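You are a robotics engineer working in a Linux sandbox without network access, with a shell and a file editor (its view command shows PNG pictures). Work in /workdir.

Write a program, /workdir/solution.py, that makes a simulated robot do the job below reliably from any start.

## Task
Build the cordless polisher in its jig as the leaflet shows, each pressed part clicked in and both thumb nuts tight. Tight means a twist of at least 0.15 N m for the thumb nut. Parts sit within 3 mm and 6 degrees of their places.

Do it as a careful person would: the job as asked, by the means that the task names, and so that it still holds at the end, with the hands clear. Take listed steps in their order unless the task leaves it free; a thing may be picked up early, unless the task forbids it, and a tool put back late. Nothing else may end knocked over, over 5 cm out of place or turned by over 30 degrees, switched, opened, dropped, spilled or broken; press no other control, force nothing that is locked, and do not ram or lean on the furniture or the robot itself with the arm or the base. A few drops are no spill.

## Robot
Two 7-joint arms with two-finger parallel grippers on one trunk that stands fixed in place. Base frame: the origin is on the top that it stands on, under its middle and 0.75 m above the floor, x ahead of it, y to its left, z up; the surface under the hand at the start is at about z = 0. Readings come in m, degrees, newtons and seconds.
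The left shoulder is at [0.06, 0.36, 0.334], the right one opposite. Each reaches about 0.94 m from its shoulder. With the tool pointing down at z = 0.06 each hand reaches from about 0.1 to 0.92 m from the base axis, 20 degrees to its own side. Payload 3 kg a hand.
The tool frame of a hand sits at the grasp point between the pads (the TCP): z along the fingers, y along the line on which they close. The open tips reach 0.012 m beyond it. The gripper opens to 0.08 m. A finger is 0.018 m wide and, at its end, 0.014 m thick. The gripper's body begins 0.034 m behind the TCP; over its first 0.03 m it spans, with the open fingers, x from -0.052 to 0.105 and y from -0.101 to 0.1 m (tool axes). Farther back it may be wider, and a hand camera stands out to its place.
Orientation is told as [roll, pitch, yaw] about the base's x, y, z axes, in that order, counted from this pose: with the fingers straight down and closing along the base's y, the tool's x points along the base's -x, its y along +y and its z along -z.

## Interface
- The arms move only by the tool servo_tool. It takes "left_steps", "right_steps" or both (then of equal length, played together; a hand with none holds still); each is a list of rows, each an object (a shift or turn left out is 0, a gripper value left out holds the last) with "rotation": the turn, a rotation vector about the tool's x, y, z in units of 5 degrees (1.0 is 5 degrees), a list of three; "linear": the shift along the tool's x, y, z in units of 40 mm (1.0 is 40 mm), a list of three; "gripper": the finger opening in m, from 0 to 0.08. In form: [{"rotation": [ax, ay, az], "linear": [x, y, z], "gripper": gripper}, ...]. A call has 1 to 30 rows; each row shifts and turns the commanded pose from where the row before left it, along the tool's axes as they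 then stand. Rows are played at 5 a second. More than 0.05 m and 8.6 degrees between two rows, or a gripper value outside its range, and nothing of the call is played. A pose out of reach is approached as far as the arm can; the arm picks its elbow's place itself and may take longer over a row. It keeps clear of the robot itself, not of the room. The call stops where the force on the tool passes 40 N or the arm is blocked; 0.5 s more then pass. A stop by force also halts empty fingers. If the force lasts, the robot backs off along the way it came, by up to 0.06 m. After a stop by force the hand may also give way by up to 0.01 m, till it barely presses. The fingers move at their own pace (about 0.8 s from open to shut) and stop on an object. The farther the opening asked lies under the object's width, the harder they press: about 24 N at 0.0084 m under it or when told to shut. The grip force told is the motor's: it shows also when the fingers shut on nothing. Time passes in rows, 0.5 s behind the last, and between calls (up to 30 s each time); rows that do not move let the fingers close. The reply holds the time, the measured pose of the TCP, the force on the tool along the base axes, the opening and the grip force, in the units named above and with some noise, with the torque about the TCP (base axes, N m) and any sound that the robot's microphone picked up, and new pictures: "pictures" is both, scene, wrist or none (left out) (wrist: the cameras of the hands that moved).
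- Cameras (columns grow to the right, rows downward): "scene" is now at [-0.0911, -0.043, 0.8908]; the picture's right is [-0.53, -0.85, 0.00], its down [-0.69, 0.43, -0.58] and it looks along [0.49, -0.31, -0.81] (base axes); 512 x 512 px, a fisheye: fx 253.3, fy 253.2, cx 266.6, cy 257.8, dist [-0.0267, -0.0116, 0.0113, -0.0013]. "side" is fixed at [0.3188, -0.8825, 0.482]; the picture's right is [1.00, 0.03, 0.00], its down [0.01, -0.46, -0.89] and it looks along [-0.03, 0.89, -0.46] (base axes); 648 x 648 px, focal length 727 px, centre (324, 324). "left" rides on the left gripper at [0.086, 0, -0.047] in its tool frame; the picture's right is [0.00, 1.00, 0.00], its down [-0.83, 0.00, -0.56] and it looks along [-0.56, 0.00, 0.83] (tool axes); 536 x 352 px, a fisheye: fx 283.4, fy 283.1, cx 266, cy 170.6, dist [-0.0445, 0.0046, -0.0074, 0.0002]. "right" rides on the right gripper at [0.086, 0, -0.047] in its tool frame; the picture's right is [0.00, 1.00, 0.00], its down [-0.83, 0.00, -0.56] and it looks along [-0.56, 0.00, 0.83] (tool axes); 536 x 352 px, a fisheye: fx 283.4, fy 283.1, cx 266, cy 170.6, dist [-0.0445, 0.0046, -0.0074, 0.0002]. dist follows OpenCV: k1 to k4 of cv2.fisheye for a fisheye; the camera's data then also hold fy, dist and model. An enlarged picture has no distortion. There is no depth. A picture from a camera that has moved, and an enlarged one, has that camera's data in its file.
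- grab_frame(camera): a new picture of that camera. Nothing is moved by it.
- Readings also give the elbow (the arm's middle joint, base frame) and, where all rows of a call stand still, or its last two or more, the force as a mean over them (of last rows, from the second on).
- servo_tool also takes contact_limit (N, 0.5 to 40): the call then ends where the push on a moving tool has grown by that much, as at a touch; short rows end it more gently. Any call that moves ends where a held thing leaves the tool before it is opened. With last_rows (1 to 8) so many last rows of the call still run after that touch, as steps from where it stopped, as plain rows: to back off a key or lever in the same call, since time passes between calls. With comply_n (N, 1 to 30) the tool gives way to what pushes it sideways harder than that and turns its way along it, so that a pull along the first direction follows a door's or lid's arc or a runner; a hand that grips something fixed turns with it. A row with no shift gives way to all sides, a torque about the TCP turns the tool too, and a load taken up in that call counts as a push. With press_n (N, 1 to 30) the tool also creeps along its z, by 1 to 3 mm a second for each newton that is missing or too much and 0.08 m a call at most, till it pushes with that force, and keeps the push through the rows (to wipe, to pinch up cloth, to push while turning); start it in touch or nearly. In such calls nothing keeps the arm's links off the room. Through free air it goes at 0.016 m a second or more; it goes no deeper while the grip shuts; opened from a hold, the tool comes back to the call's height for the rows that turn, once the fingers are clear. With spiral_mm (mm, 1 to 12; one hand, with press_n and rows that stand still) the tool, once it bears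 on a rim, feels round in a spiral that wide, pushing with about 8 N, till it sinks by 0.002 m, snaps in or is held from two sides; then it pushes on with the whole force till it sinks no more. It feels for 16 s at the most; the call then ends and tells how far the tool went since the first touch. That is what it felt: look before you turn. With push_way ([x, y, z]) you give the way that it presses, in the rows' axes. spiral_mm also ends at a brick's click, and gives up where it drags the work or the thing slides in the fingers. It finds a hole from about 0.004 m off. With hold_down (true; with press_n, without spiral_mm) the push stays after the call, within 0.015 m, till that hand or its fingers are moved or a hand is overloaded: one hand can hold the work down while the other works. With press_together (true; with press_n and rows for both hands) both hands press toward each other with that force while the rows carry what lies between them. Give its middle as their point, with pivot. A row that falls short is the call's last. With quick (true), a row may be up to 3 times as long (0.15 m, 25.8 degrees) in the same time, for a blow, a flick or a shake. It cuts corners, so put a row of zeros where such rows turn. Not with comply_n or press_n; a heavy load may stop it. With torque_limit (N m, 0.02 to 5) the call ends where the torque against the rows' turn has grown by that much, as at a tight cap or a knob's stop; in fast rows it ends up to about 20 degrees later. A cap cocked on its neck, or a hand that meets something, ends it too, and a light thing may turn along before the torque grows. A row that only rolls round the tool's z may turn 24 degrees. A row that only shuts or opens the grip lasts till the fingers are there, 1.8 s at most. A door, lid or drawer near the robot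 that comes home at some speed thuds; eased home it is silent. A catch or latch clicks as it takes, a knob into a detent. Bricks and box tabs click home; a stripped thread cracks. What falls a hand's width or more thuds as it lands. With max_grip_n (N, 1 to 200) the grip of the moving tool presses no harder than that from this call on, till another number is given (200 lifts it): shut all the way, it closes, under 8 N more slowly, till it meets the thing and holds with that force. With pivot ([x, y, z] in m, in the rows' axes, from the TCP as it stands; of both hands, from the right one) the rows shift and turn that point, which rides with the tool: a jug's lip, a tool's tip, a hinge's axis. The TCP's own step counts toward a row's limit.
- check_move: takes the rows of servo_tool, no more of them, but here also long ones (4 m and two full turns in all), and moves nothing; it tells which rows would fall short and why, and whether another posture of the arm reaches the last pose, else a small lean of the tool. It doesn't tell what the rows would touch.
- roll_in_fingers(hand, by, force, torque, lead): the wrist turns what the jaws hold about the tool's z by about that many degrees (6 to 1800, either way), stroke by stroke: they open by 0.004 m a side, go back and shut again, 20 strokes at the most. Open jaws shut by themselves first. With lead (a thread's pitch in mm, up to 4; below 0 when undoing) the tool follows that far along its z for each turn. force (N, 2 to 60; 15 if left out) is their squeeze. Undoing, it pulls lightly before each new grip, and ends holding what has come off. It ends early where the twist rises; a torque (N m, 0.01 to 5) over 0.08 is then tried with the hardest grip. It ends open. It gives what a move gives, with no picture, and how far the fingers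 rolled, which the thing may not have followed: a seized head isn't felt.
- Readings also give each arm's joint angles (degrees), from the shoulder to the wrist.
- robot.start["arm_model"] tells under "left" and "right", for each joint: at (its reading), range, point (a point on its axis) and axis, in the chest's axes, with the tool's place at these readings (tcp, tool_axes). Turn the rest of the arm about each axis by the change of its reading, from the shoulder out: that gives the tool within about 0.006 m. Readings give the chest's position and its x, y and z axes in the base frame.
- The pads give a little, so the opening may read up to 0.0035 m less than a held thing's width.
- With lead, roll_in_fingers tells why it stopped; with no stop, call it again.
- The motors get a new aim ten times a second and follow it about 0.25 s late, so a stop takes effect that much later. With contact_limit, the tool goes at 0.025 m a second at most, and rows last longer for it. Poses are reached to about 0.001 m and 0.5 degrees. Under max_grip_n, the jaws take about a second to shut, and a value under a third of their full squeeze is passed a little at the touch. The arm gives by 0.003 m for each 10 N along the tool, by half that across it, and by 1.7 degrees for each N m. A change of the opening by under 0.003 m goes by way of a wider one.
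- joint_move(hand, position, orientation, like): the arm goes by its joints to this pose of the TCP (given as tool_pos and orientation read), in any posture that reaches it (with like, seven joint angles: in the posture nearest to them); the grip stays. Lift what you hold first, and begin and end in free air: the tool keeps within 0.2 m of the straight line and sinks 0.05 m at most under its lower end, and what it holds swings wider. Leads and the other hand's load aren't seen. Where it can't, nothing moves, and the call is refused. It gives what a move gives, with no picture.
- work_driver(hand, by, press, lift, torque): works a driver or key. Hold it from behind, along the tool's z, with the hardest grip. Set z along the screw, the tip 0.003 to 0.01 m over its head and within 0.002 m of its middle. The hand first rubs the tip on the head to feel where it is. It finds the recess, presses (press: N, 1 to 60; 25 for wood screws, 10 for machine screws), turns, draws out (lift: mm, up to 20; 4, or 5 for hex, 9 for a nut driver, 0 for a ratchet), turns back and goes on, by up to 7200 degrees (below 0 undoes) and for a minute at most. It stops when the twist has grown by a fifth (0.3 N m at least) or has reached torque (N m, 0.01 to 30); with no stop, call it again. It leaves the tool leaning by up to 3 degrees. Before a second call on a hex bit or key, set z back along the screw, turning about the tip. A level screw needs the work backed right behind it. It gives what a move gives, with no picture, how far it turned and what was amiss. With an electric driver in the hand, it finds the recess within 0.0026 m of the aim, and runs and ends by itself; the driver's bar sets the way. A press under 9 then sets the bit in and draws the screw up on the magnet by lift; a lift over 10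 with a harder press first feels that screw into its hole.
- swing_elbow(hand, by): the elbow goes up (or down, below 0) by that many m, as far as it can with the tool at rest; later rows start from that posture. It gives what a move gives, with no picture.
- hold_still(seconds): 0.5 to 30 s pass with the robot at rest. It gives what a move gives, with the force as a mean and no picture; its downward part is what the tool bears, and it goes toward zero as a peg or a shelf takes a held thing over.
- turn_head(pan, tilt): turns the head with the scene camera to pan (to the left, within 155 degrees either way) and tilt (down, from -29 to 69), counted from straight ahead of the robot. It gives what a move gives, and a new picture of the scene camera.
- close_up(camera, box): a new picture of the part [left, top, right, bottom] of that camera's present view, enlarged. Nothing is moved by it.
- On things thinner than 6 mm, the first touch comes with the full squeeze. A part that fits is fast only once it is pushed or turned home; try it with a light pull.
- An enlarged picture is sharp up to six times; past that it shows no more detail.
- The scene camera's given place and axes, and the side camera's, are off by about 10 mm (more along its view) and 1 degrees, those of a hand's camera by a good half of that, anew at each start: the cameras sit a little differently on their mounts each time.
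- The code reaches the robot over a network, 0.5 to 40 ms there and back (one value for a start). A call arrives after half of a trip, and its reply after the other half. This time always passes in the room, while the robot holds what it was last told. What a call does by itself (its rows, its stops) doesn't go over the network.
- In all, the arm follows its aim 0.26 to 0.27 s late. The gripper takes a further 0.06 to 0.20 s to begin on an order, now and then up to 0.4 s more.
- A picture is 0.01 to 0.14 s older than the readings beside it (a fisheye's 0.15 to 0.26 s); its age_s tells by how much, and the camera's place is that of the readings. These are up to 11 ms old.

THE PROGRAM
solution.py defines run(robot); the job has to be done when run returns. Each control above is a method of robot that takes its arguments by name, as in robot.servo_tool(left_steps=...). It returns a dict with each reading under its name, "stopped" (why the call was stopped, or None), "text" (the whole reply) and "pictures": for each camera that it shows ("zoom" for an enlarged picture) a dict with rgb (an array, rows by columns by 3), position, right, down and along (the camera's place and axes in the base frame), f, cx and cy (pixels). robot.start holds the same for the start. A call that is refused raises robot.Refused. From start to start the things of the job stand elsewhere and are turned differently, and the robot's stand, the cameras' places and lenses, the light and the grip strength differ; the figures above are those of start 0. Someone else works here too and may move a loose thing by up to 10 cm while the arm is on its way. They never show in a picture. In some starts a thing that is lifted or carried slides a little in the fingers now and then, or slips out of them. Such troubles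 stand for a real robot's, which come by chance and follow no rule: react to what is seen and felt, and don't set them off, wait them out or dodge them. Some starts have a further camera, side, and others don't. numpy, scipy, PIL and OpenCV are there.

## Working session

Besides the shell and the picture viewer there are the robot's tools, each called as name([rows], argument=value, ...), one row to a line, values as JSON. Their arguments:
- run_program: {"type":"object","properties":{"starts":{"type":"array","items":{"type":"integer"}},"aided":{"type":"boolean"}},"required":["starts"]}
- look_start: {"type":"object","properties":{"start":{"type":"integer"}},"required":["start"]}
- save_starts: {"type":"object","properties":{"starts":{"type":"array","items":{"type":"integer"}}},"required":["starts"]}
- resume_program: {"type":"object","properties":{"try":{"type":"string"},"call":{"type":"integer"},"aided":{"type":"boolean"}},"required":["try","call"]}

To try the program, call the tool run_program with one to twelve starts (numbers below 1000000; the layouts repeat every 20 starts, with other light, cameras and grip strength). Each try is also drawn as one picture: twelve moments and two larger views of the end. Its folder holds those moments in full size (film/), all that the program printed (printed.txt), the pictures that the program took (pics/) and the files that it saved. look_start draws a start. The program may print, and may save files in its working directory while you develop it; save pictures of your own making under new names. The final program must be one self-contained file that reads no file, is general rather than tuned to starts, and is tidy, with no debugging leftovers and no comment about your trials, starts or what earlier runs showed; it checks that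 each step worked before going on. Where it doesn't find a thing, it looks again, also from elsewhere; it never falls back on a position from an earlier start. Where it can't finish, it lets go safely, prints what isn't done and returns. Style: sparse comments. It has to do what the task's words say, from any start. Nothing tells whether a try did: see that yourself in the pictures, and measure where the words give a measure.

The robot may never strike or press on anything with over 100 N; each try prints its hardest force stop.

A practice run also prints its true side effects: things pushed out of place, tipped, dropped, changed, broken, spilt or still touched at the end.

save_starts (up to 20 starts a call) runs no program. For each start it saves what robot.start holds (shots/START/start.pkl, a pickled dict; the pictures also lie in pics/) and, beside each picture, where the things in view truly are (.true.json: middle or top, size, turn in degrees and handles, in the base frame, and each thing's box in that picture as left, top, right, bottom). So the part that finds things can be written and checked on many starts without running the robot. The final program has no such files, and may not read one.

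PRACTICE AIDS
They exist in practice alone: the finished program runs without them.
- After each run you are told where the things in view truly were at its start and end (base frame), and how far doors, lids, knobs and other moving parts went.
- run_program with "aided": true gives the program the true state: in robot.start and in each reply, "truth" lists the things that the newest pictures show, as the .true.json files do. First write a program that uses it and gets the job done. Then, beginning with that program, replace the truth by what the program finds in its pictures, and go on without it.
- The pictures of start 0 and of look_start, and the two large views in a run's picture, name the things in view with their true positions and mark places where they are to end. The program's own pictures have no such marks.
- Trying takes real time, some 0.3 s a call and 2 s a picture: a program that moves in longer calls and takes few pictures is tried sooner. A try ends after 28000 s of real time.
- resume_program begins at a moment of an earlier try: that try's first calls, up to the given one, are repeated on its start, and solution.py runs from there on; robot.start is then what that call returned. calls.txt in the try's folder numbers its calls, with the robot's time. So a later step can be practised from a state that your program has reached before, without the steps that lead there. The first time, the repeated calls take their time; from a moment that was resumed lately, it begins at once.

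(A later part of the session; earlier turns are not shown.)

look_start(start=27)

```text
t: 0.0
left_tool_pos: [0.5691, 0.3677, 0.3153]
left_orientation: [0.0, 0.0, 0.0]
left_force: [-0.2, 0.0, 1.0]
left_moment: [0.01, 0.0, 0.01]
left_finger_gap: 0.08
left_gripper_force: 0.0
left_joint angles: [-1.2, -5.5, 0.4, 127.5, 0.0, 57.9, -0.9]
left_elbow: [0.1119, 0.3632, 0.6556]
right_tool_pos: [0.5681, -0.0763, 0.3452]
right_orientation: [0.0, 0.0, 0.0]
right_force: [0.3, 0.0, 0.4]
right_moment: [0.01, 0.0, -0.03]
right_finger_gap: 0.0801
right_gripper_force: 0.0
right_joint angles: [24.5, 5.3, 4.9, 109.9, -0.5, 64.8, 29.5]
right_elbow: [0.159, -0.31, 0.6395]
chest position: [0.0002, -0.0002, 0.3339]
chest axes: [[1.0, 0.0, 0.0], [0.0, 1.0, 0.0], [0.0, 0.0, 1.0]]
head pan, tilt: [-14.2, 68.8]
pictures: runs/002_start27/pics/000_scene.png, runs/002_start27/pics/000_right.png, runs/002_start27/pics/000_left.png, runs/002_start27/pics/000_side.png
```

```bash
mkdir -p /workdir/dev && cd /workdir && cat > dev/base.py <<'EOF'
import numpy as np, cv2, pickle
from scipy.spatial.transform import Rotation as Rot

DOWN = np.diag([-1.0, 1.0, -1.0])

def tool_axes(rpy):
    return Rot.from_euler('xyz', rpy, degrees=True).as_matrix() @ DOWN

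class Arm:
    def __init__(s, robot, hand, st):
        s.r, s.h, s.st = robot, hand, st
    @property
    def pos(s): return np.array(s.st['last'][s.h + '_tool_pos'])
    @property
    def R(s): return tool_axes(s.st['last'][s.h + '_orientation'])
    def rows(s, p, R, step=0.045, turn=8.0, p0=None, R0=None):
        p0 = s.pos if p0 is None else p0
        R0 = s.R if R0 is None else R0
        rv = Rot.from_matrix(R0.T @ R).as_rotvec()
        n = int(max(1, np.ceil(np.linalg.norm(p - p0) / step), np.ceil(np.degrees(np.linalg.norm(rv)) / turn)))
        out = []
        for i in range(n):
            Ri = R0 @ Rot.from_rotvec(rv * i / n).as_matrix()
            out.append({'linear': (Ri.T @ (p - p0) / n / 0.04).tolist(), 'rotation': (np.degrees(rv) / n / 5).tolist()})
        return out
    def servo(s, rows, **kw):
        r = s.r.servo_tool(**{s.h + '_steps': rows}, **kw)
        s.st['last'] = r
        return r
    def go(s, p, rpy=None, grip=None, **kw):
        R = s.R if rpy is None else tool_axes(rpy)
        rows = s.rows(np.array(p, float), R)
        if grip is not None:
            rows[0]['gripper'] = grip
        for i in range(0, len(rows), 30):
            r = s.servo(rows[i:i + 30], **kw)
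        print(s.h, 'go', np.round(p, 4), rpy, '->', r[s.h + '_tool_pos'], r[s.h + '_orientation'], r['stopped'], r[s.h + '_joint angles'])
        return r

def save(name, pic):
    cv2.imwrite(name + '.png', pic['rgb'][..., ::-1])
    pickle.dump(pic, open(name + '.pkl', 'wb'))
EOF
cat dev/base.py > solution.py; cat >> solution.py <<'EOF'

def run(robot):
    st = {'last': robot.start}
    L, R = Arm(robot, 'left', st), Arm(robot, 'right', st)
    R.go([0.50, -0.25, 0.40], [0, 0, 0])
    L.go([0.45, 0.28, 0.42], [0, 0, 0])
    L.go([0.30, 0.15, 0.42], [0, 0, 0])
    L.go([0.33, 0.33, 0.30], [0, -25, 0])
    r = robot.grab_frame(camera='left'); save('leaf', r['pictures']['left']); print(r['text'])
    for j in range(2):
        for i in range(3):
            r = robot.close_up(camera='left', box=[40 + i * 150, j * 150, 40 + i * 150 + 170, j * 150 + 170])
            save(f'leaf{j}{i}', r['pictures']['zoom'])
    print(r['text'], {k: v for k, v in r['pictures']['zoom'].items() if k != 'rgb'}, r['pictures']['zoom']['rgb'].shape)
    r = robot.turn_head(pan=0, tilt=60); save('head', r['pictures']['scene'])
EOF
```

```text
(no output)
```

run_program(starts=[0])

```text
start 0: the program ran to its end; ended at 8 s after 12 calls; force stops 0; side effects: none; picture: runs/003_start0/film.png
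truly, at the start (base frame, m): ball bearing middle [0.307, 0.155, 0.012], turned -90.0 degrees; spindle bush middle [0.227, 0.215, 0.012], turned -90.0 degrees; motor middle [0.227, 0.285, 0.017], turned -90.0 degrees; battery pack middle [0.302, 0.355, 0.016], turned -90.0 degrees; top shell middle [0.316, -0.327, 0.018], turned -90.0 degrees; balance ring middle [0.227, 0.355, 0.012], turned -90.0 degrees; geared spindle middle [0.232, 0.155, 0.035], turned -90.0 degrees; speed control middle [0.307, 0.215, 0.028], turned -90.0 degrees; switch middle [0.307, 0.27, 0.028], turned -90.0 degrees; thumb nut middle [0.227, -0.21, 0.012], turned -90.0 degrees; thumb nut middle [0.227, -0.265, 0.012], turned -90.0 degrees; speed wheel middle [0.209, 0.06, 0.012], turned -90.0 degrees; power button middle [0.209, -0.12, 0.012], turned -90.0 degrees; backing plate middle [0.23, -0.345, 0.02], turned -90.0 degrees; polishing pad middle [0.23, -0.43, 0.017], turned -90.0 degrees; white helmet right vent slider middle [0.702, -0.182, 0.246], slid to -0.0 (shut 0.0, open 0.009)
truly, at the end (base frame, m): ball bearing middle [0.307, 0.155, 0.012], turned -90.0 degrees; spindle bush middle [0.227, 0.215, 0.012], turned -90.0 degrees; motor middle [0.227, 0.285, 0.017], turned -90.0 degrees; battery pack middle [0.302, 0.355, 0.016], turned -90.0 degrees; top shell middle [0.316, -0.327, 0.018], turned -90.0 degrees; balance ring middle [0.227, 0.355, 0.012], turned -90.0 degrees; geared spindle middle [0.232, 0.155, 0.035], turned -90.0 degrees; speed control middle [0.307, 0.215, 0.028], turned -90.0 degrees; switch middle [0.307, 0.27, 0.028], turned -90.0 degrees; thumb nut middle [0.227, -0.21, 0.012], turned -90.0 degrees; thumb nut middle [0.227, -0.265, 0.012], turned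 -90.0 degrees; speed wheel middle [0.209, 0.06, 0.012], turned -90.0 degrees; power button middle [0.209, -0.12, 0.012], turned -90.0 degrees; backing plate middle [0.23, -0.345, 0.02], turned -90.0 degrees; polishing pad middle [0.23, -0.43, 0.017], turned -90.0 degrees; white helmet left vent slider middle [0.697, -0.302, 0.246], slid to -0.0 (shut 0.0, open 0.009)
truly, parts that move: white helmet right vent slider slides from 0 (shut) to 9 (open) mm: -0 at the start, -0 to -0 on the way, -0 at the end; white helmet left vent slider slides from 0 (shut) to 9 (open) mm: -0 at the start, -0 to -0 on the way, -0 at the end
right go [ 0.5  -0.25  0.4 ] [0, 0, 0] -> [0.5005, -0.2484, 0.4002] [0.2, -0.1, 0.0] None [17.2, -18.8, -2.7, 128.6, -0.8, 70.0, 14.9]
left go [0.45 0.28 0.42] [0, 0, 0] -> [0.4493, 0.2798, 0.4207] [0.0, -0.1, 0.0] None [7.2, -29.4, 3.7, 134.7, 1.9, 74.5, 9.9]
left go [0.3  0.15 0.42] [0, 0, 0] -> [0.3, 0.1502, 0.4195] [0.2, -0.2, 0.1] None [17.1, -47.1, 18.0, 144.8, 13.0, 81.0, 27.6]
left go [0.33 0.33 0.3 ] [0, -25, 0] -> [0.3276, 0.3072, 0.3142] [-0.1, -21.6, 0.2] None [-38.0, -98.8, 48.0, 173.6, 60.6, 84.8, -32.2]
taken
1.47 times; it has an f, cx and cy of its own {'position': array([0.2293, 0.3067, 0.3273]), 'right': array([-0.0032,  1.    , -0.0041]), 'down': array([0.5618, 0.0053, 0.8272]), 'along': array([ 8.272e-01,  3.000e-04, -5.619e-01]), 'f': 416.7, 'cx': -112.1, 'cy': 91.1, 'age_s': 0.226} (536, 536, 3)
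```

```bash
cd /workdir; ls -R runs/003_start0 | head -50; cat runs/003_start0/calls.txt
```

```text
runs/003_start0:
calls.txt
film
film.png
head.pkl
head.png
leaf.pkl
leaf.png
leaf00.pkl
leaf00.png
leaf01.pkl
leaf01.png
leaf02.pkl
leaf02.png
leaf10.pkl
leaf10.png
leaf11.pkl
leaf11.png
leaf12.pkl
leaf12.png
pics
printed.txt
solution.py

runs/003_start0/film:
00_0s.png
01_0s.png
02_6s.png
03_6s.png
04_6s.png
05_6s.png
06_8s.png
07_8s.png
08_8s.png
09_8s.png
10_8s.png
11_8s.png

runs/003_start0/pics:
000_left.json
000_left.png
000_right.json
000_right.png
000_scene.json
000_scene.png
000_side.json
000_side.png
006_left.json
006_left.png
007_zoom.json
1 1.6 s servo_tool
2 2.5 s servo_tool
3 4.1 s servo_tool
4 6.3 s servo_tool
5 6.3 s grab_frame
6 6.4 s close_up
7 6.4 s close_up
8 6.5 s close_up
9 6.5 s close_up
10 6.6 s close_up
11 6.6 s close_up
12 8.0 s turn_head
```

View /workdir/runs/003_start0/film.png

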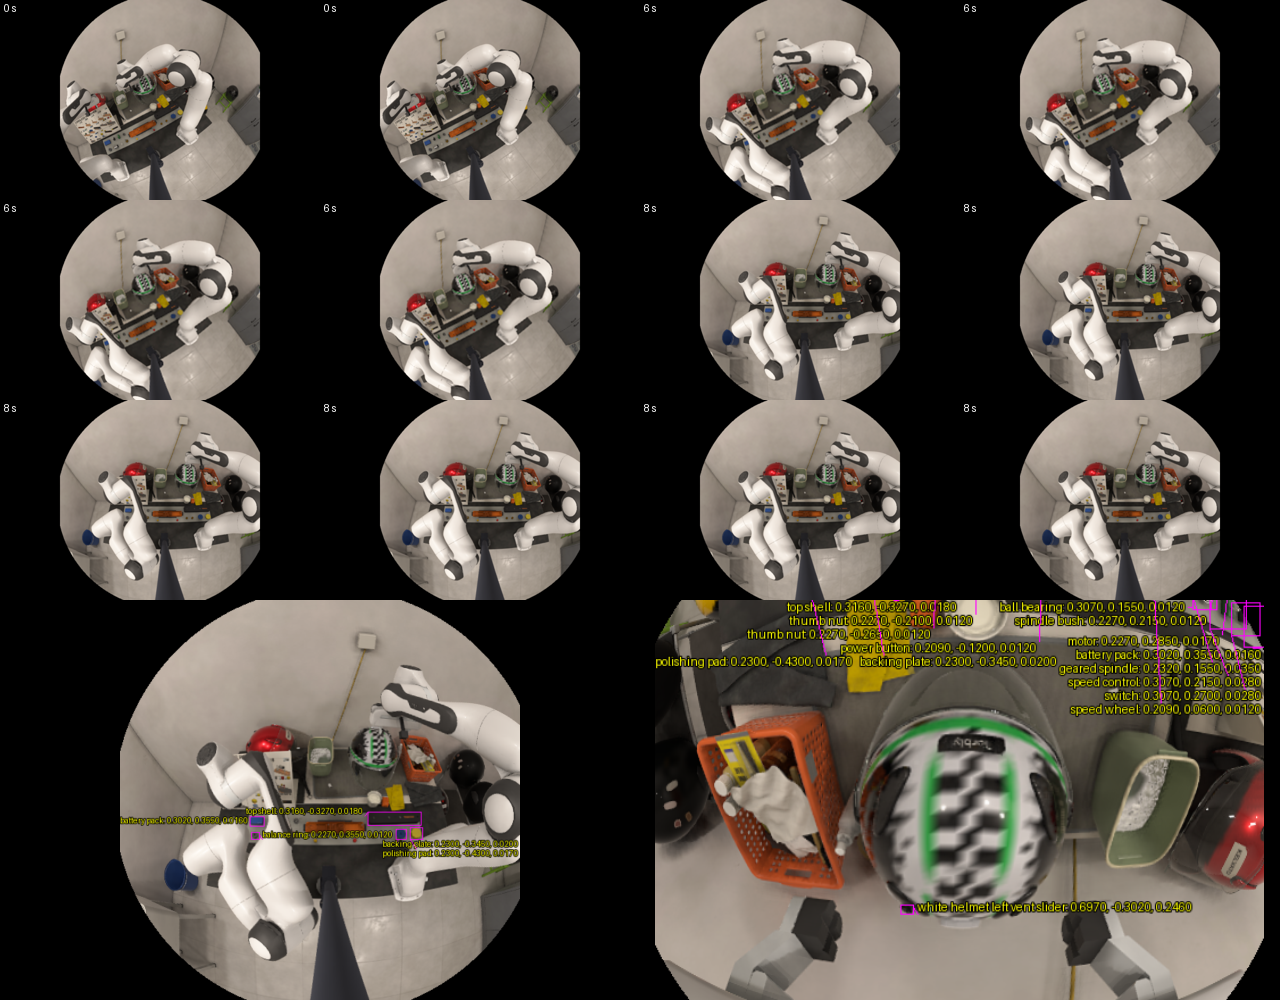

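```bash
cd /workdir/runs/003_start0; python3 -c "
import cv2, numpy as np
im=cv2.imread('leaf.png'); cv2.imwrite('/tmp/a.png', cv2.resize(im[::-1,::-1],None,fx=2,fy=2,interpolation=cv2.INTER_CUBIC))"
```

```text
(no output)
```

View /tmp/a.png

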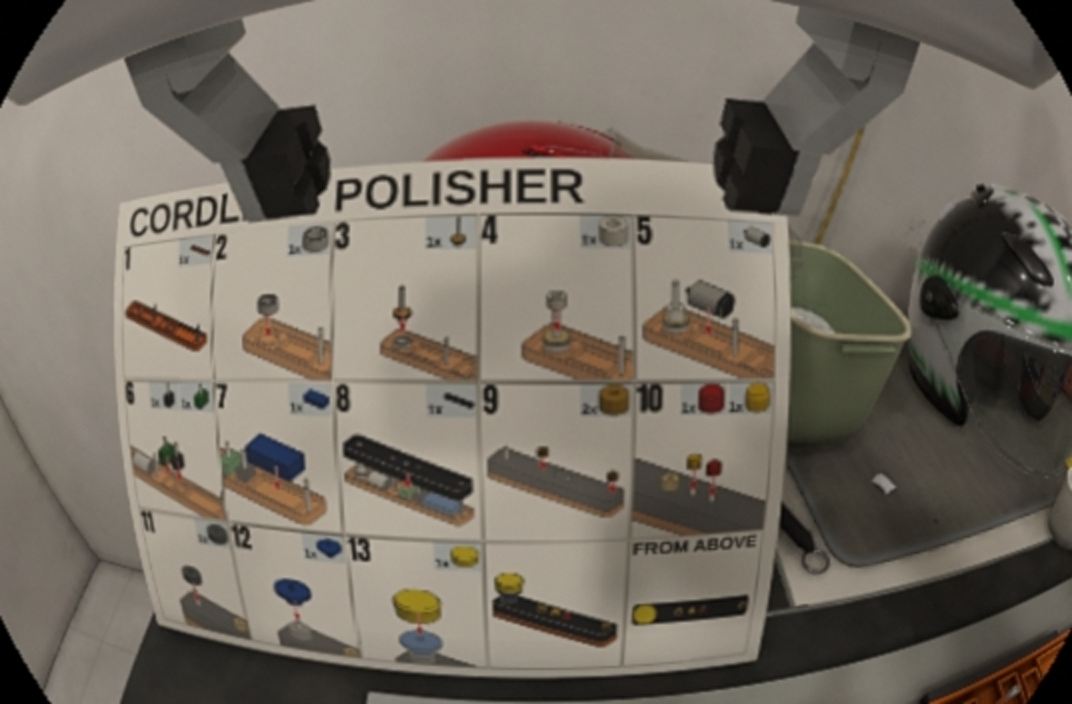

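```bash
cd /workdir; cat dev/base.py > solution.py; cat >> solution.py <<'EOF'

def run(robot):
    cs = [(170,305),(272,302),(405,300),(555,298),(710,295),(175,445),(280,450),(410,458),(555,462),(705,460),(190,575),(290,590),(420,598),(555,603),(695,600)]
    for i,(x,y) in enumerate(cs):
        u,v = 535-x/2, 351-y/2
        r = robot.close_up(camera='left', box=[int(u-44), int(v-44), int(u+44), int(v+44)])
        save(f'p{i+1:02d}', r['pictures']['zoom'])
        print(r['text'], r['pictures']['zoom']['f'], r['pictures']['zoom']['rgb'].shape)
EOF
```

```text
(no output)
```

resume_program(try="runs/003_start0", call=5)

```text
start 0: the program ran to its end; ended at 7 s after 15 calls; force stops 0; side effects: none; picture: runs/004_start0/film.png
truly, at the start (base frame, m): ball bearing middle [0.307, 0.155, 0.012], turned -90.0 degrees; spindle bush middle [0.227, 0.215, 0.012], turned -90.0 degrees; motor middle [0.227, 0.285, 0.017], turned -90.0 degrees; battery pack middle [0.302, 0.355, 0.016], turned -90.0 degrees; top shell middle [0.316, -0.327, 0.018], turned -90.0 degrees; balance ring middle [0.227, 0.355, 0.012], turned -90.0 degrees; geared spindle middle [0.232, 0.155, 0.035], turned -90.0 degrees; speed control middle [0.307, 0.215, 0.028], turned -90.0 degrees; switch middle [0.307, 0.27, 0.028], turned -90.0 degrees; thumb nut middle [0.227, -0.21, 0.012], turned -90.0 degrees; thumb nut middle [0.227, -0.265, 0.012], turned -90.0 degrees; speed wheel middle [0.209, 0.06, 0.012], turned -90.0 degrees; power button middle [0.209, -0.12, 0.012], turned -90.0 degrees; backing plate middle [0.23, -0.345, 0.02], turned -90.0 degrees; polishing pad middle [0.23, -0.43, 0.017], turned -90.0 degrees; white helmet right vent slider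 middle [0.702, -0.182, 0.246], slid to -0.0 (shut 0.0, open 0.009)
truly, at the end (base frame, m): ball bearing middle [0.307, 0.155, 0.012], turned -90.0 degrees; spindle bush middle [0.227, 0.215, 0.012], turned -90.0 degrees; motor middle [0.227, 0.285, 0.017], turned -90.0 degrees; battery pack middle [0.302, 0.355, 0.016], turned -90.0 degrees; top shell middle [0.316, -0.327, 0.018], turned -90.0 degrees; balance ring middle [0.227, 0.355, 0.012], turned -90.0 degrees; geared spindle middle [0.232, 0.155, 0.035], turned -90.0 degrees; speed control middle [0.307, 0.215, 0.028], turned -90.0 degrees; switch middle [0.307, 0.27, 0.028], turned -90.0 degrees; thumb nut middle [0.227, -0.21, 0.012], turned -90.0 degrees; thumb nut middle [0.227, -0.265, 0.012], turned -90.0 degrees; speed wheel middle [0.209, 0.06, 0.012], turned -90.0 degrees; power button middle [0.209, -0.12, 0.012], turned -90.0 degrees; backing plate middle [0.23, -0.345, 0.02], turned -90.0 degrees; polishing pad middle [0.23, -0.43, 0.017], turned -90.0 degrees; white helmet left vent slider middle [0.697, -0.302, 0.246], slid to -0.0 (shut 0.0, open 0.009)
truly, parts that move: white helmet right vent slider slides from 0 (shut) to 9 (open) mm: -0 at the start, -0 to -0 on the way, -0 at the end; white helmet left vent slider slides from 0 (shut) to 9 (open) mm: -0 at the start, -0 to -0 on the way, -0 at the end
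3.19 times; it has an f, cx and cy of its own 905.2 (536, 536, 3)
4.33 times; it has an f, cx and cy of its own 1226.5 (536, 536, 3)
5.46 times; it has an f, cx and cy of its own 1548.7 (536, 536, 3)
5.86 times; it has an f, cx and cy of its own 1661.3 (536, 536, 3)
5.16 times; it has an f, cx and cy of its own 1463.7 (536, 536, 3)
3.14 times; it has an f, cx and cy of its own 890.8 (536, 536, 3)
4.29 times; it has an f, cx and cy of its own 1217.1 (536, 536, 3)
5.38 times; it has an f, cx and cy of its own 1525.5 (536, 536, 3)
5.72 times; it has an f, cx and cy of its own 1620.4 (536, 536, 3)
5.08 times; it has an f, cx and cy of its own 1439.2 (536, 536, 3)
2.64 times; it has an f, cx and cy of its own 747.5 (536, 536, 3)
3.67 times; it has an f, cx and cy of its own 1038.7 (536, 536, 3)
4.37 times; it has an f, cx and cy of its own 1238.7 (536, 536, 3)
4.68 times; it has an f, cx and cy of its own 1325.1 (536, 536, 3)
4.16 times; it has an f, cx and cy of its own 1178.7 (536, 536, 3)
```

```bash
cd /workdir/runs/004_start0; python3 -c "
import cv2, numpy as np
ims=[cv2.imread(f'p{i:02d}.png')[::-1,::-1] for i in range(1,16)]
ims=[np.clip(i*1.35,0,255).astype('uint8') for i in ims]
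cv2.imwrite('/tmp/a.png', np.vstack([np.hstack(ims[0:3]),np.hstack(ims[3:6])]))
cv2.imwrite('/tmp/b.png', np.vstack([np.hstack(ims[6:9]),np.hstack(ims[9:12]),np.hstack(ims[12:15])]))"
```

```text
(no output)
```

View /tmp/a.png

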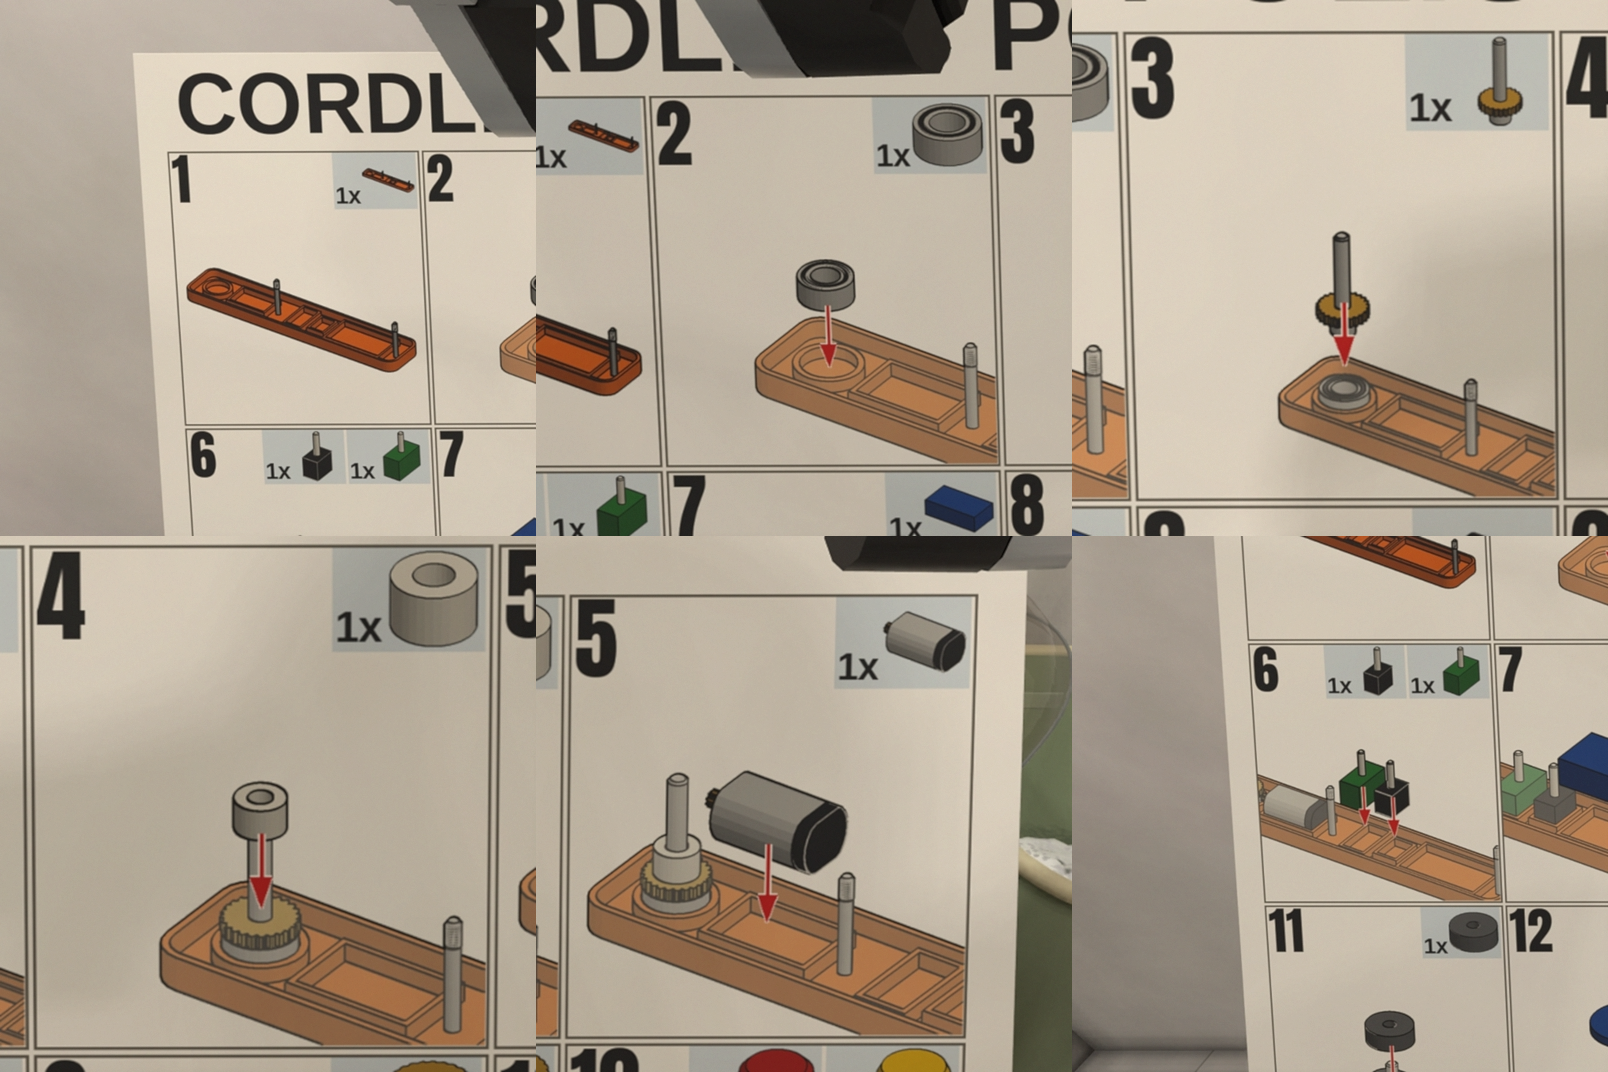

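View /tmp/b.png

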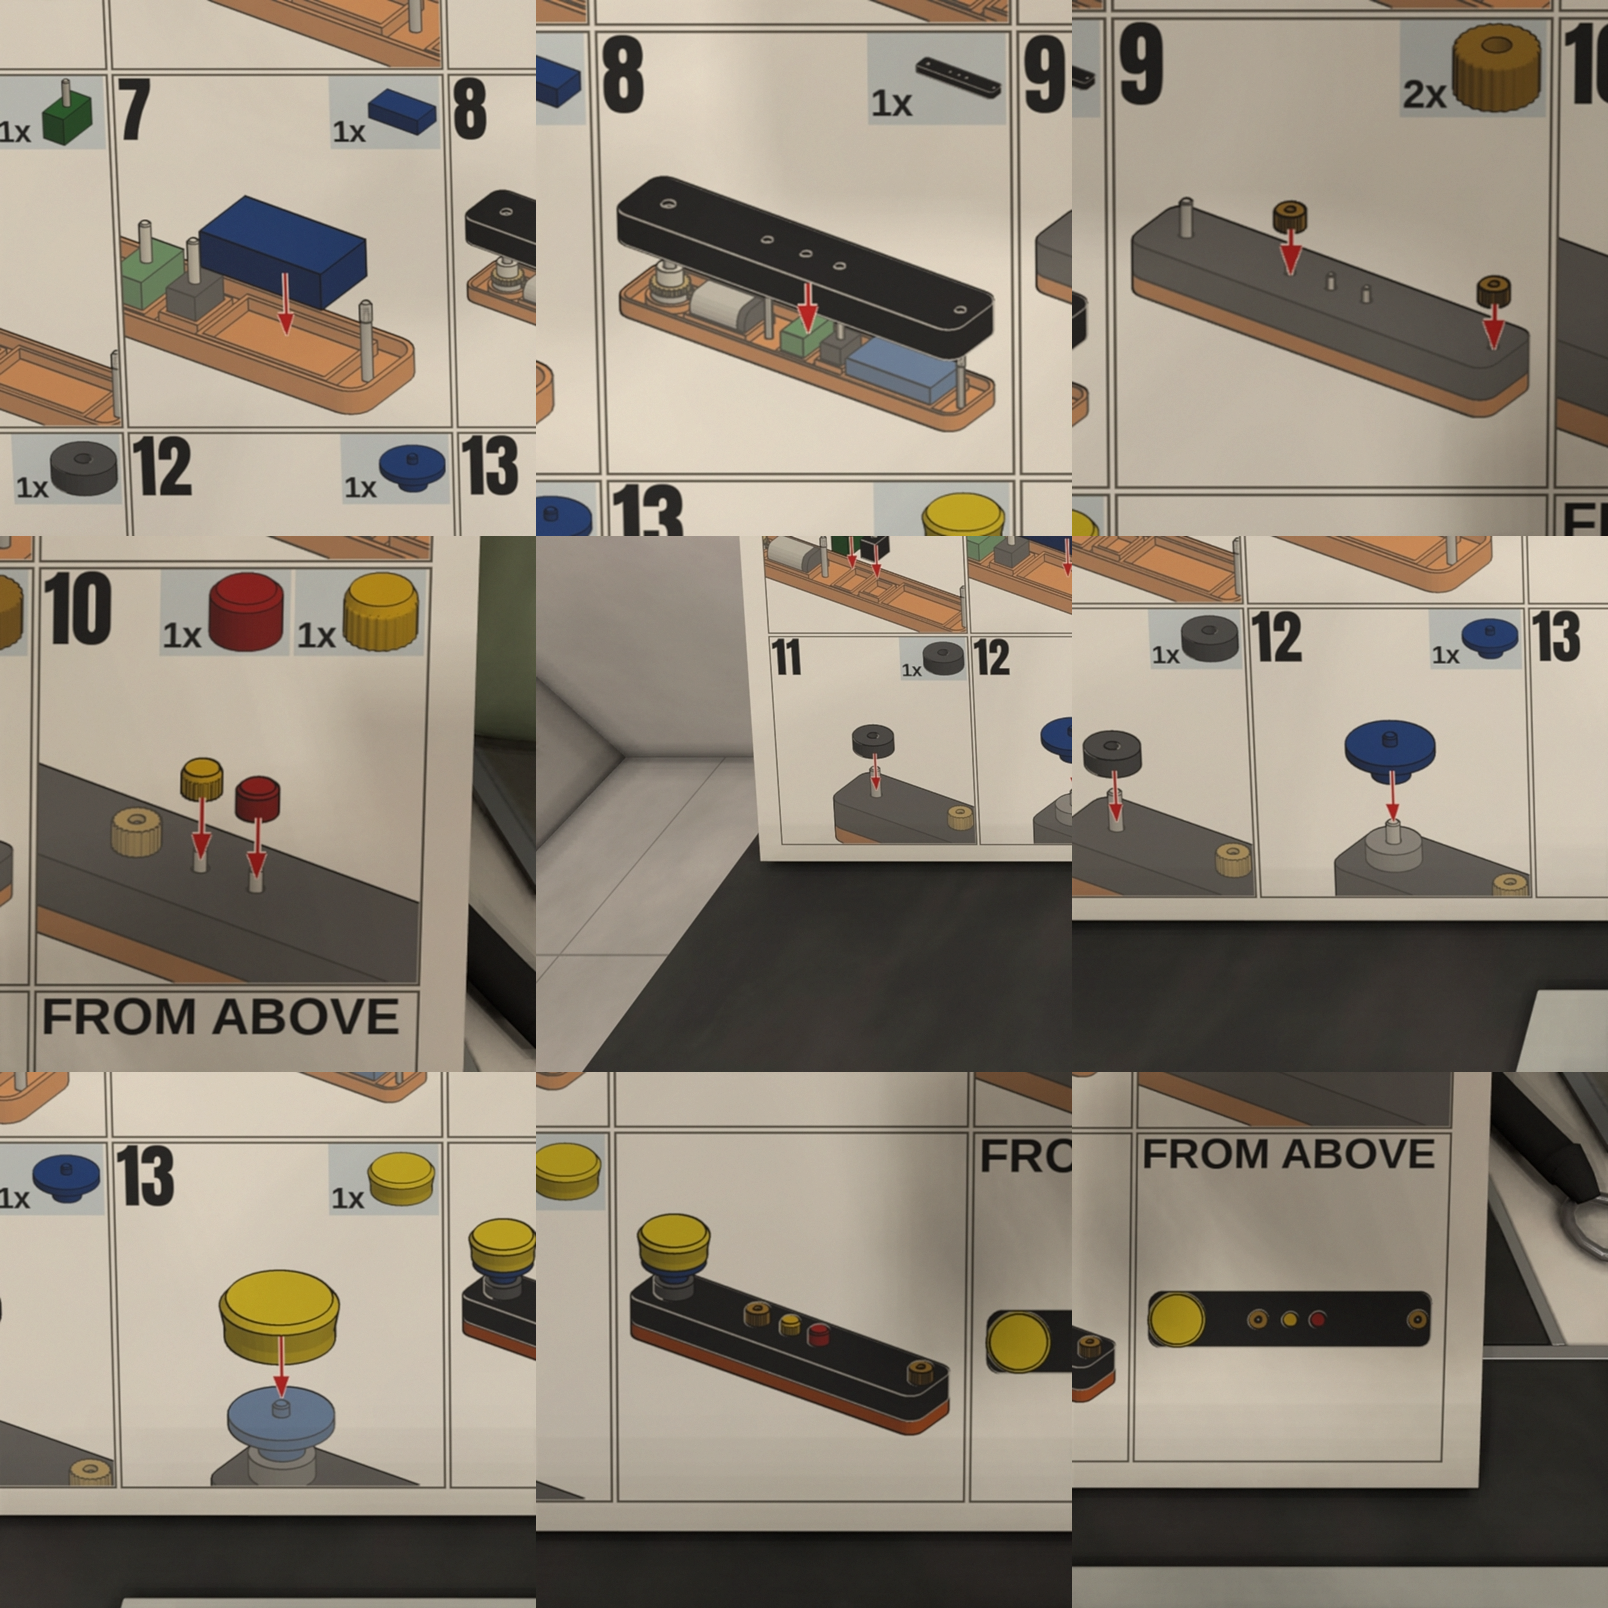

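```bash
cd /workdir; cat > dev/kin.py <<'EOF'
import numpy as np, pickle
from scipy.spatial.transform import Rotation as Rot
from scipy.optimize import least_squares
S=pickle.load(open('/workdir/shots/0/start.pkl','rb'))
DOWN=np.diag([-1.,1,-1])
def fk(hand,q,pts=False):
    m=S['arm_model'][hand]
    R=np.eye(3);t=np.zeros(3);P=[]
    for i in range(7):
        a=np.array(m['axis'][i]);a/=np.linalg.norm(a);p=np.array(m['point'][i])
        P.append(R@p+t+[0,0,.334])
        Ri=Rot.from_rotvec(a*np.radians(q[i]-m['at'][i])).as_matrix()
        t=R@(p-Ri@p)+t;R=R@Ri
    pos=R@np.array(m['tcp'])+t+[0,0,.334];A=R@np.array(m['tool_axes']).T
    return (pos,A,P) if pts else (pos,A)
def ik(hand,p,rpy,n=30,seed=0):
    m=S['arm_model'][hand];rg=np.array(m['range'])
    T=Rot.from_euler('xyz',rpy,degrees=True).as_matrix()@DOWN
    rng=np.random.default_rng(seed);out=[]
    def f(q):
        pos,A=fk(hand,q)
        return np.r_[(pos-p)*100,Rot.from_matrix(A@T.T).as_rotvec()*30]
    for k in range(n):
        r=least_squares(f,rng.uniform(rg[:,0]+1,rg[:,1]-1),bounds=(rg[:,0],rg[:,1]),max_nfev=60)
        if r.cost<1e-4: out.append(r.x)
    return out
if __name__=='__main__':
    np.set_printoptions(suppress=True,precision=2,linewidth=200)
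    for hand,p,y in [('right',[.23,-.43,.02],0),('left',[.23,-.43,.02],-90),('left',[.227,.355,.018],0),('right',[.227,.355,.018],90),('right',[.23,-.345,.025],0)]:
        print(hand,p,y)
        for q in ik(hand,np.array(p),[0,0,y],20): print('  ',q.round(0),fk(hand,q,True)[2][3])
EOF
python3 dev/kin.py; python3 -c "
import cv2
im=cv2.imread('runs/003_start0/head.png'); cv2.imwrite('/tmp/a.png', cv2.resize(im,None,fx=2,fy=2,interpolation=cv2.INTER_CUBIC))"
```

```text
right [0.23, -0.43, 0.02] 0
   [-113.   27.   53.  174. -116.   24.   54.] [ 0.05 -0.56  0.59]
   [ -67.   17.   19.  168. -128.    7.   80.] [ 0.15 -0.5   0.61]
   [ 69.  28. -54. 174. 116.  25. -99.] [ 0.19 -0.2   0.59]
   [  41.   19.  -34.  171.  121.   12. -113.] [ 0.22 -0.29  0.61]
   [ 105.  -17. -154.  169. -125.    9.   75.] [ 0.14 -0.51  0.61]
   [ -68.   17.   20.  169. -127.    7.   79.] [ 0.15 -0.5   0.61]
left [0.23, -0.43, 0.02] -90
left [0.227, 0.355, 0.018] 0
   [ 67.  19. -34. 172. 127.  13. -94.] [0.17 0.22 0.61]
   [ -11.   17.    2.  164. -160.    1. -209.] [0.23 0.39 0.61]
   [  -8.   18.    1.  163. -164.    1. -203.] [0.23 0.38 0.61]
   [ 82.  23. -45. 174. 123.  19. -84.] [0.14 0.19 0.6 ]
   [ -10.   17.    2.  164. -160.    1. -209.] [0.23 0.39 0.61]
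   [ 113.  -20. -144.  172. -126.   14.   95.] [0.17 0.5  0.61]
   [-102.  -22.  138.  173.  124.   17.  -87.] [0.15 0.2  0.61]
right [0.227, 0.355, 0.018] 90
   [ 68.  59.  12.  75. -14.  47.  -6.] [ 0.16 -0.06  0.43]
   [-84. -62. 153.  74.  31.  50. -28.] [ 0.06 -0.04  0.42]
   [-78. -66. 145.  74.  41.  53. -32.] [ 0.04 -0.04  0.4 ]
   [ 55.  64.  31.  74. -36.  52.   4.] [ 0.21 -0.08  0.41]
right [0.23, -0.345, 0.025] 0
   [  -6.   16.   -0.  164. -157.   -0. -209.] [ 0.22 -0.38  0.62]
   [ 69.  16. -34. 172. 124.  11. -88.] [ 0.16 -0.23  0.62]
   [ 83.  19. -44. 174. 120.  15. -81.] [ 0.14 -0.21  0.61]
   [  -6.   16.   -0.  164. -158.   -0. -209.] [ 0.22 -0.38  0.62]
   [  -6.   16.   -0.  164. -157.   -0. -209.] [ 0.22 -0.38  0.62]
   [  28.   15.   -5.  167.  144.    2. -120.] [ 0.21 -0.29  0.62]
   [  45.   15.  -16.  169.  133.    5. -103.] [ 0.19 -0.27  0.62]
```

View /tmp/a.png

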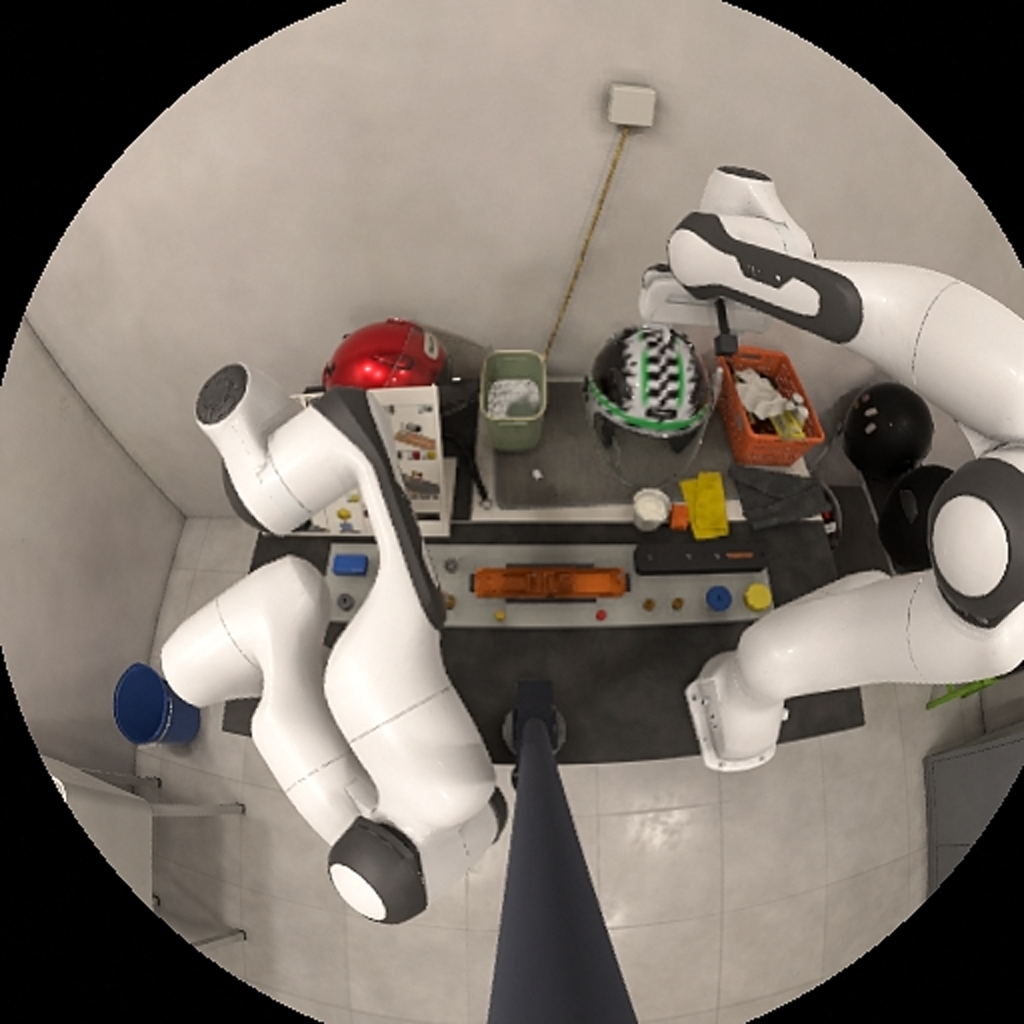

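```bash
cd /workdir; cat > /tmp/t.py <<'EOF'
import sys; sys.path.insert(0,'dev')
from kin import *
np.set_printoptions(suppress=True,precision=3,linewidth=200)
for q in ([-10,-35,-35,115,-20,75,-45],[0,-40,-45,125,-30,75,-45],[-15,-30,-25,115,-12,82,-40]):
    for h in ('left','right'):
        p,A,P=fk(h,q,True)
        print(h,q,p,Rot.from_matrix(A@DOWN).as_euler('xyz',degrees=True),P[3])
EOF
python3 /tmp/t.py
cat dev/base.py > solution.py; cat >> solution.py <<'EOF'

def snap(robot, hand, name, boxes=()):
    r = robot.grab_frame(camera=hand); save(name, r['pictures'][hand])
    for i, b in enumerate(boxes):
        r = robot.close_up(camera=hand, box=b); save(f'{name}_z{i}', r['pictures']['zoom'])

def run(robot):
    st = {'last': robot.start}
    L, R = Arm(robot, 'left', st), Arm(robot, 'right', st)
    L.go([L.pos[0], L.pos[1], 0.42], [0, 0, 0])
    L.go([0.33, 0.62, 0.50], [0, 0, 40])
    R.go([R.pos[0], R.pos[1], 0.35], [0, 0, 0])
    R.go([0.30, -0.02, 0.35], [0, 0, 60])
    mid = [[268 - 100, 176 - 100, 268 + 100, 176 + 100]]
    for y in (-0.1, -0.02, 0.06, 0.14):
        R.go([0.27, y, 0.14], [0, 0, 0]); snap(robot, 'right', f'a{y}', mid)
    for y in (0.18, 0.26, 0.34):
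        R.go([0.267, y, 0.14], [0, 0, 90]); snap(robot, 'right', f'b{y}', mid)
    r = robot.turn_head(pan=0, tilt=68); save('head', r['pictures']['scene'])
    for p, yaw in (([0.227, 0.355, 0.014], 90), ([0.227, 0.355, 0.014], 180), ([0.227, 0.285, 0.02], 90), ([0.302, 0.355, 0.02], 90), ([0.307, 0.27, 0.02], 90),([0.307, 0.27, 0.02], 0)):
        rows = R.rows(np.array(p), tool_axes([0, 0, yaw]))
        r = robot.check_move(right_steps=rows); print(p, yaw, r['text'])
EOF
```

```text
left [-10, -35, -35, 115, -20, 75, -45] [0.305 0.757 0.574] [ 14.621 -13.169  -5.323] [-0.072  0.385  0.632]
right [-10, -35, -35, 115, -20, 75, -45] [ 0.305 -0.757  0.574] [-14.619 -13.168   5.336] [-0.072 -0.385  0.632]
left [0, -40, -45, 125, -30, 75, -45] [0.293 0.755 0.475] [  9.971  -5.787 -10.486] [-0.098  0.418  0.614]
right [0, -40, -45, 125, -30, 75, -45] [ 0.293 -0.755  0.475] [-9.969 -5.787 10.5  ] [-0.098 -0.418  0.614]
left [-15, -30, -25, 115, -12, 82, -40] [0.351 0.69  0.555] [ 6.673 -8.208 -2.915] [-0.039  0.37   0.645]
right [-15, -30, -25, 115, -12, 82, -40] [ 0.351 -0.69   0.555] [-6.672 -8.206  2.928] [-0.039 -0.37   0.645]
```

run_program(starts=[0])

```text
start 0: the program ran to its end; ended at 19 s after 32 calls; force stops 0; side effects: none; picture: runs/005_start0/film.png
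truly, at the start (base frame, m): ball bearing middle [0.307, 0.155, 0.012], turned -90.0 degrees; spindle bush middle [0.227, 0.215, 0.012], turned -90.0 degrees; motor middle [0.227, 0.285, 0.017], turned -90.0 degrees; battery pack middle [0.302, 0.355, 0.016], turned -90.0 degrees; top shell middle [0.316, -0.327, 0.018], turned -90.0 degrees; balance ring middle [0.227, 0.355, 0.012], turned -90.0 degrees; geared spindle middle [0.232, 0.155, 0.035], turned -90.0 degrees; speed control middle [0.307, 0.215, 0.028], turned -90.0 degrees; switch middle [0.307, 0.27, 0.028], turned -90.0 degrees; thumb nut middle [0.227, -0.21, 0.012], turned -90.0 degrees; thumb nut middle [0.227, -0.265, 0.012], turned -90.0 degrees; speed wheel middle [0.209, 0.06, 0.012], turned -90.0 degrees; power button middle [0.209, -0.12, 0.012], turned -90.0 degrees; backing plate middle [0.23, -0.345, 0.02], turned -90.0 degrees; polishing pad middle [0.23, -0.43, 0.017], turned -90.0 degrees; white helmet right vent slider middle [0.702, -0.182, 0.246], slid to -0.0 (shut 0.0, open 0.009)
truly, at the end (base frame, m): ball bearing middle [0.307, 0.155, 0.012], turned -90.0 degrees; spindle bush middle [0.227, 0.215, 0.012], turned -90.0 degrees; motor middle [0.227, 0.285, 0.017], turned -90.0 degrees; battery pack middle [0.302, 0.355, 0.016], turned -90.0 degrees; top shell middle [0.316, -0.327, 0.018], turned -90.0 degrees; balance ring middle [0.227, 0.355, 0.012], turned -90.0 degrees; geared spindle middle [0.232, 0.155, 0.035], turned -90.0 degrees; speed control middle [0.307, 0.215, 0.028], turned -90.0 degrees; switch middle [0.307, 0.27, 0.028], turned -90.0 degrees; thumb nut middle [0.227, -0.21, 0.012], turned -90.0 degrees; thumb nut middle [0.227, -0.265, 0.012], turned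 -90.0 degrees; speed wheel middle [0.209, 0.06, 0.012], turned -90.0 degrees; power button middle [0.209, -0.12, 0.012], turned -90.0 degrees; backing plate middle [0.23, -0.345, 0.02], turned -90.0 degrees; polishing pad middle [0.23, -0.43, 0.017], turned -90.0 degrees; polisher leaflet middle [0.468, 0.375, 0.133], turned -90.0 degrees
truly, parts that move: white helmet right vent slider slides from 0 (shut) to 9 (open) mm: -0 at the start, -0 to -0 on the way, -0 at the end
left go [0.4563 0.2707 0.42  ] [0, 0, 0] -> [0.4562, 0.2703, 0.4209] [0.0, -0.1, 0.0] None [7.5, -27.8, 4.4, 133.4, 2.1, 74.2, 10.8]
left go [0.33 0.62 0.5 ] [0, 0, 40] -> [0.3292, 0.6209, 0.4993] [-0.1, 0.2, 40.0] None [-16.2, -35.2, -20.0, 125.3, -11.3, 88.5, 7.6]
right go [ 0.5527 -0.0884  0.35  ] [0, 0, 0] -> [0.5521, -0.0888, 0.3494] [0.0, -0.1, 0.0] None [24.1, 1.6, 4.8, 113.9, -0.2, 64.4, 29.0]
right go [ 0.3  -0.02  0.35] [0, 0, 60] -> [0.3003, -0.0203, 0.3509] [0.0, 0.0, 60.0] None [39.9, -24.6, 13.6, 140.4, 6.2, 63.6, -10.4]
right go [ 0.27 -0.1   0.14] [0, 0, 0] -> [0.2694, -0.0988, 0.14] [0.3, 0.1, -0.3] None [29.3, -13.9, 25.8, 167.7, 14.7, 25.4, 41.4]
right go [ 0.27 -0.02  0.14] [0, 0, 0] -> [0.2701, -0.0205, 0.139] [-0.6, -0.1, 0.2] None [26.4, -3.2, 32.6, 156.1, 2.9, 27.1, 56.2]
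right go [0.27 0.06 0.14] [0, 0, 0] -> [0.269, 0.0596, 0.1396] [0.0, 0.1, 0.3] None [29.0, 7.9, 33.5, 143.5, -8.6, 30.2, 69.3]
right go [0.27 0.14 0.14] [0, 0, 0] -> [0.2712, 0.1403, 0.1413] [0.0, 0.1, -0.2] None [35.5, 18.9, 31.1, 128.3, -16.2, 36.5, 78.5]
right go [0.267 0.18  0.14 ] [0, 0, 90] -> [0.267, 0.1793, 0.1402] [-0.2, -0.3, 90.3] None [25.8, 28.5, 43.9, 120.3, -29.8, 41.9, -1.3]
right go [0.267 0.26  0.14 ] [0, 0, 90] -> [0.2684, 0.2604, 0.1397] [0.3, 0.2, 89.8] None [36.4, 39.8, 39.9, 101.4, -31.6, 50.9, 0.6]
right go [0.267 0.34  0.14 ] [0, 0, 90] -> [0.2665, 0.34, 0.1412] [-0.3, 0.0, 89.8] None [42.9, 54.4, 43.7, 78.7, -39.7, 62.5, 3.0]
[0.227, 0.355, 0.014] 90 right hand would fall short: row 1, 2, 3 (row 1: the arm would meet the robot's body; short by 0.015 m and 0.0 degrees; no clear posture reaches the last pose from here)
[0.227, 0.355, 0.014] 180 every row is in reach
[0.227, 0.285, 0.02] 90 right hand would fall short: row 2, 3, 4 (row 2: the arm would meet the robot's body; short by 0.035 m and 0.0 degrees; no clear posture reaches the last pose from here; it does with the tool turned by [11.0, 11.0, 0.0] degrees about the base axes)
[0.302, 0.355, 0.02] 90 every row is in reach
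[0.307, 0.27, 0.02] 90 every row is in reach
[0.307, 0.27, 0.02] 0 every row is in reach
```

```bash
cd /workdir/runs/005_start0; ls; python3 -c "
import cv2, numpy as np
r=lambda n:cv2.imread(n+'.png')[::-1,::-1]
cv2.imwrite('/tmp/a.png', np.vstack([np.hstack([r('a0.14'),r('a0.06'),r('a-0.1')]),np.hstack([r('b0.18'),r('b0.26'),r('b0.34')])]))
cv2.imwrite('/tmp/b.png', np.vstack([np.hstack([r('a0.06_z0'),r('a-0.02_z0'),r('a-0.1_z0')]),np.hstack([r('b0.18_z0'),r('b0.26_z0'),r('b0.34_z0')])]))"
```

```text
a-0.02.pkl
a-0.02.png
a-0.02_z0.pkl
a-0.02_z0.png
a-0.1.pkl
a-0.1.png
a-0.1_z0.pkl
a-0.1_z0.png
a0.06.pkl
a0.06.png
a0.06_z0.pkl
a0.06_z0.png
a0.14.pkl
a0.14.png
a0.14_z0.pkl
a0.14_z0.png
b0.18.pkl
b0.18.png
b0.18_z0.pkl
b0.18_z0.png
b0.26.pkl
b0.26.png
b0.26_z0.pkl
b0.26_z0.png
b0.34.pkl
b0.34.png
b0.34_z0.pkl
b0.34_z0.png
calls.txt
film
film.png
head.pkl
head.png
pics
printed.txt
solution.py
```

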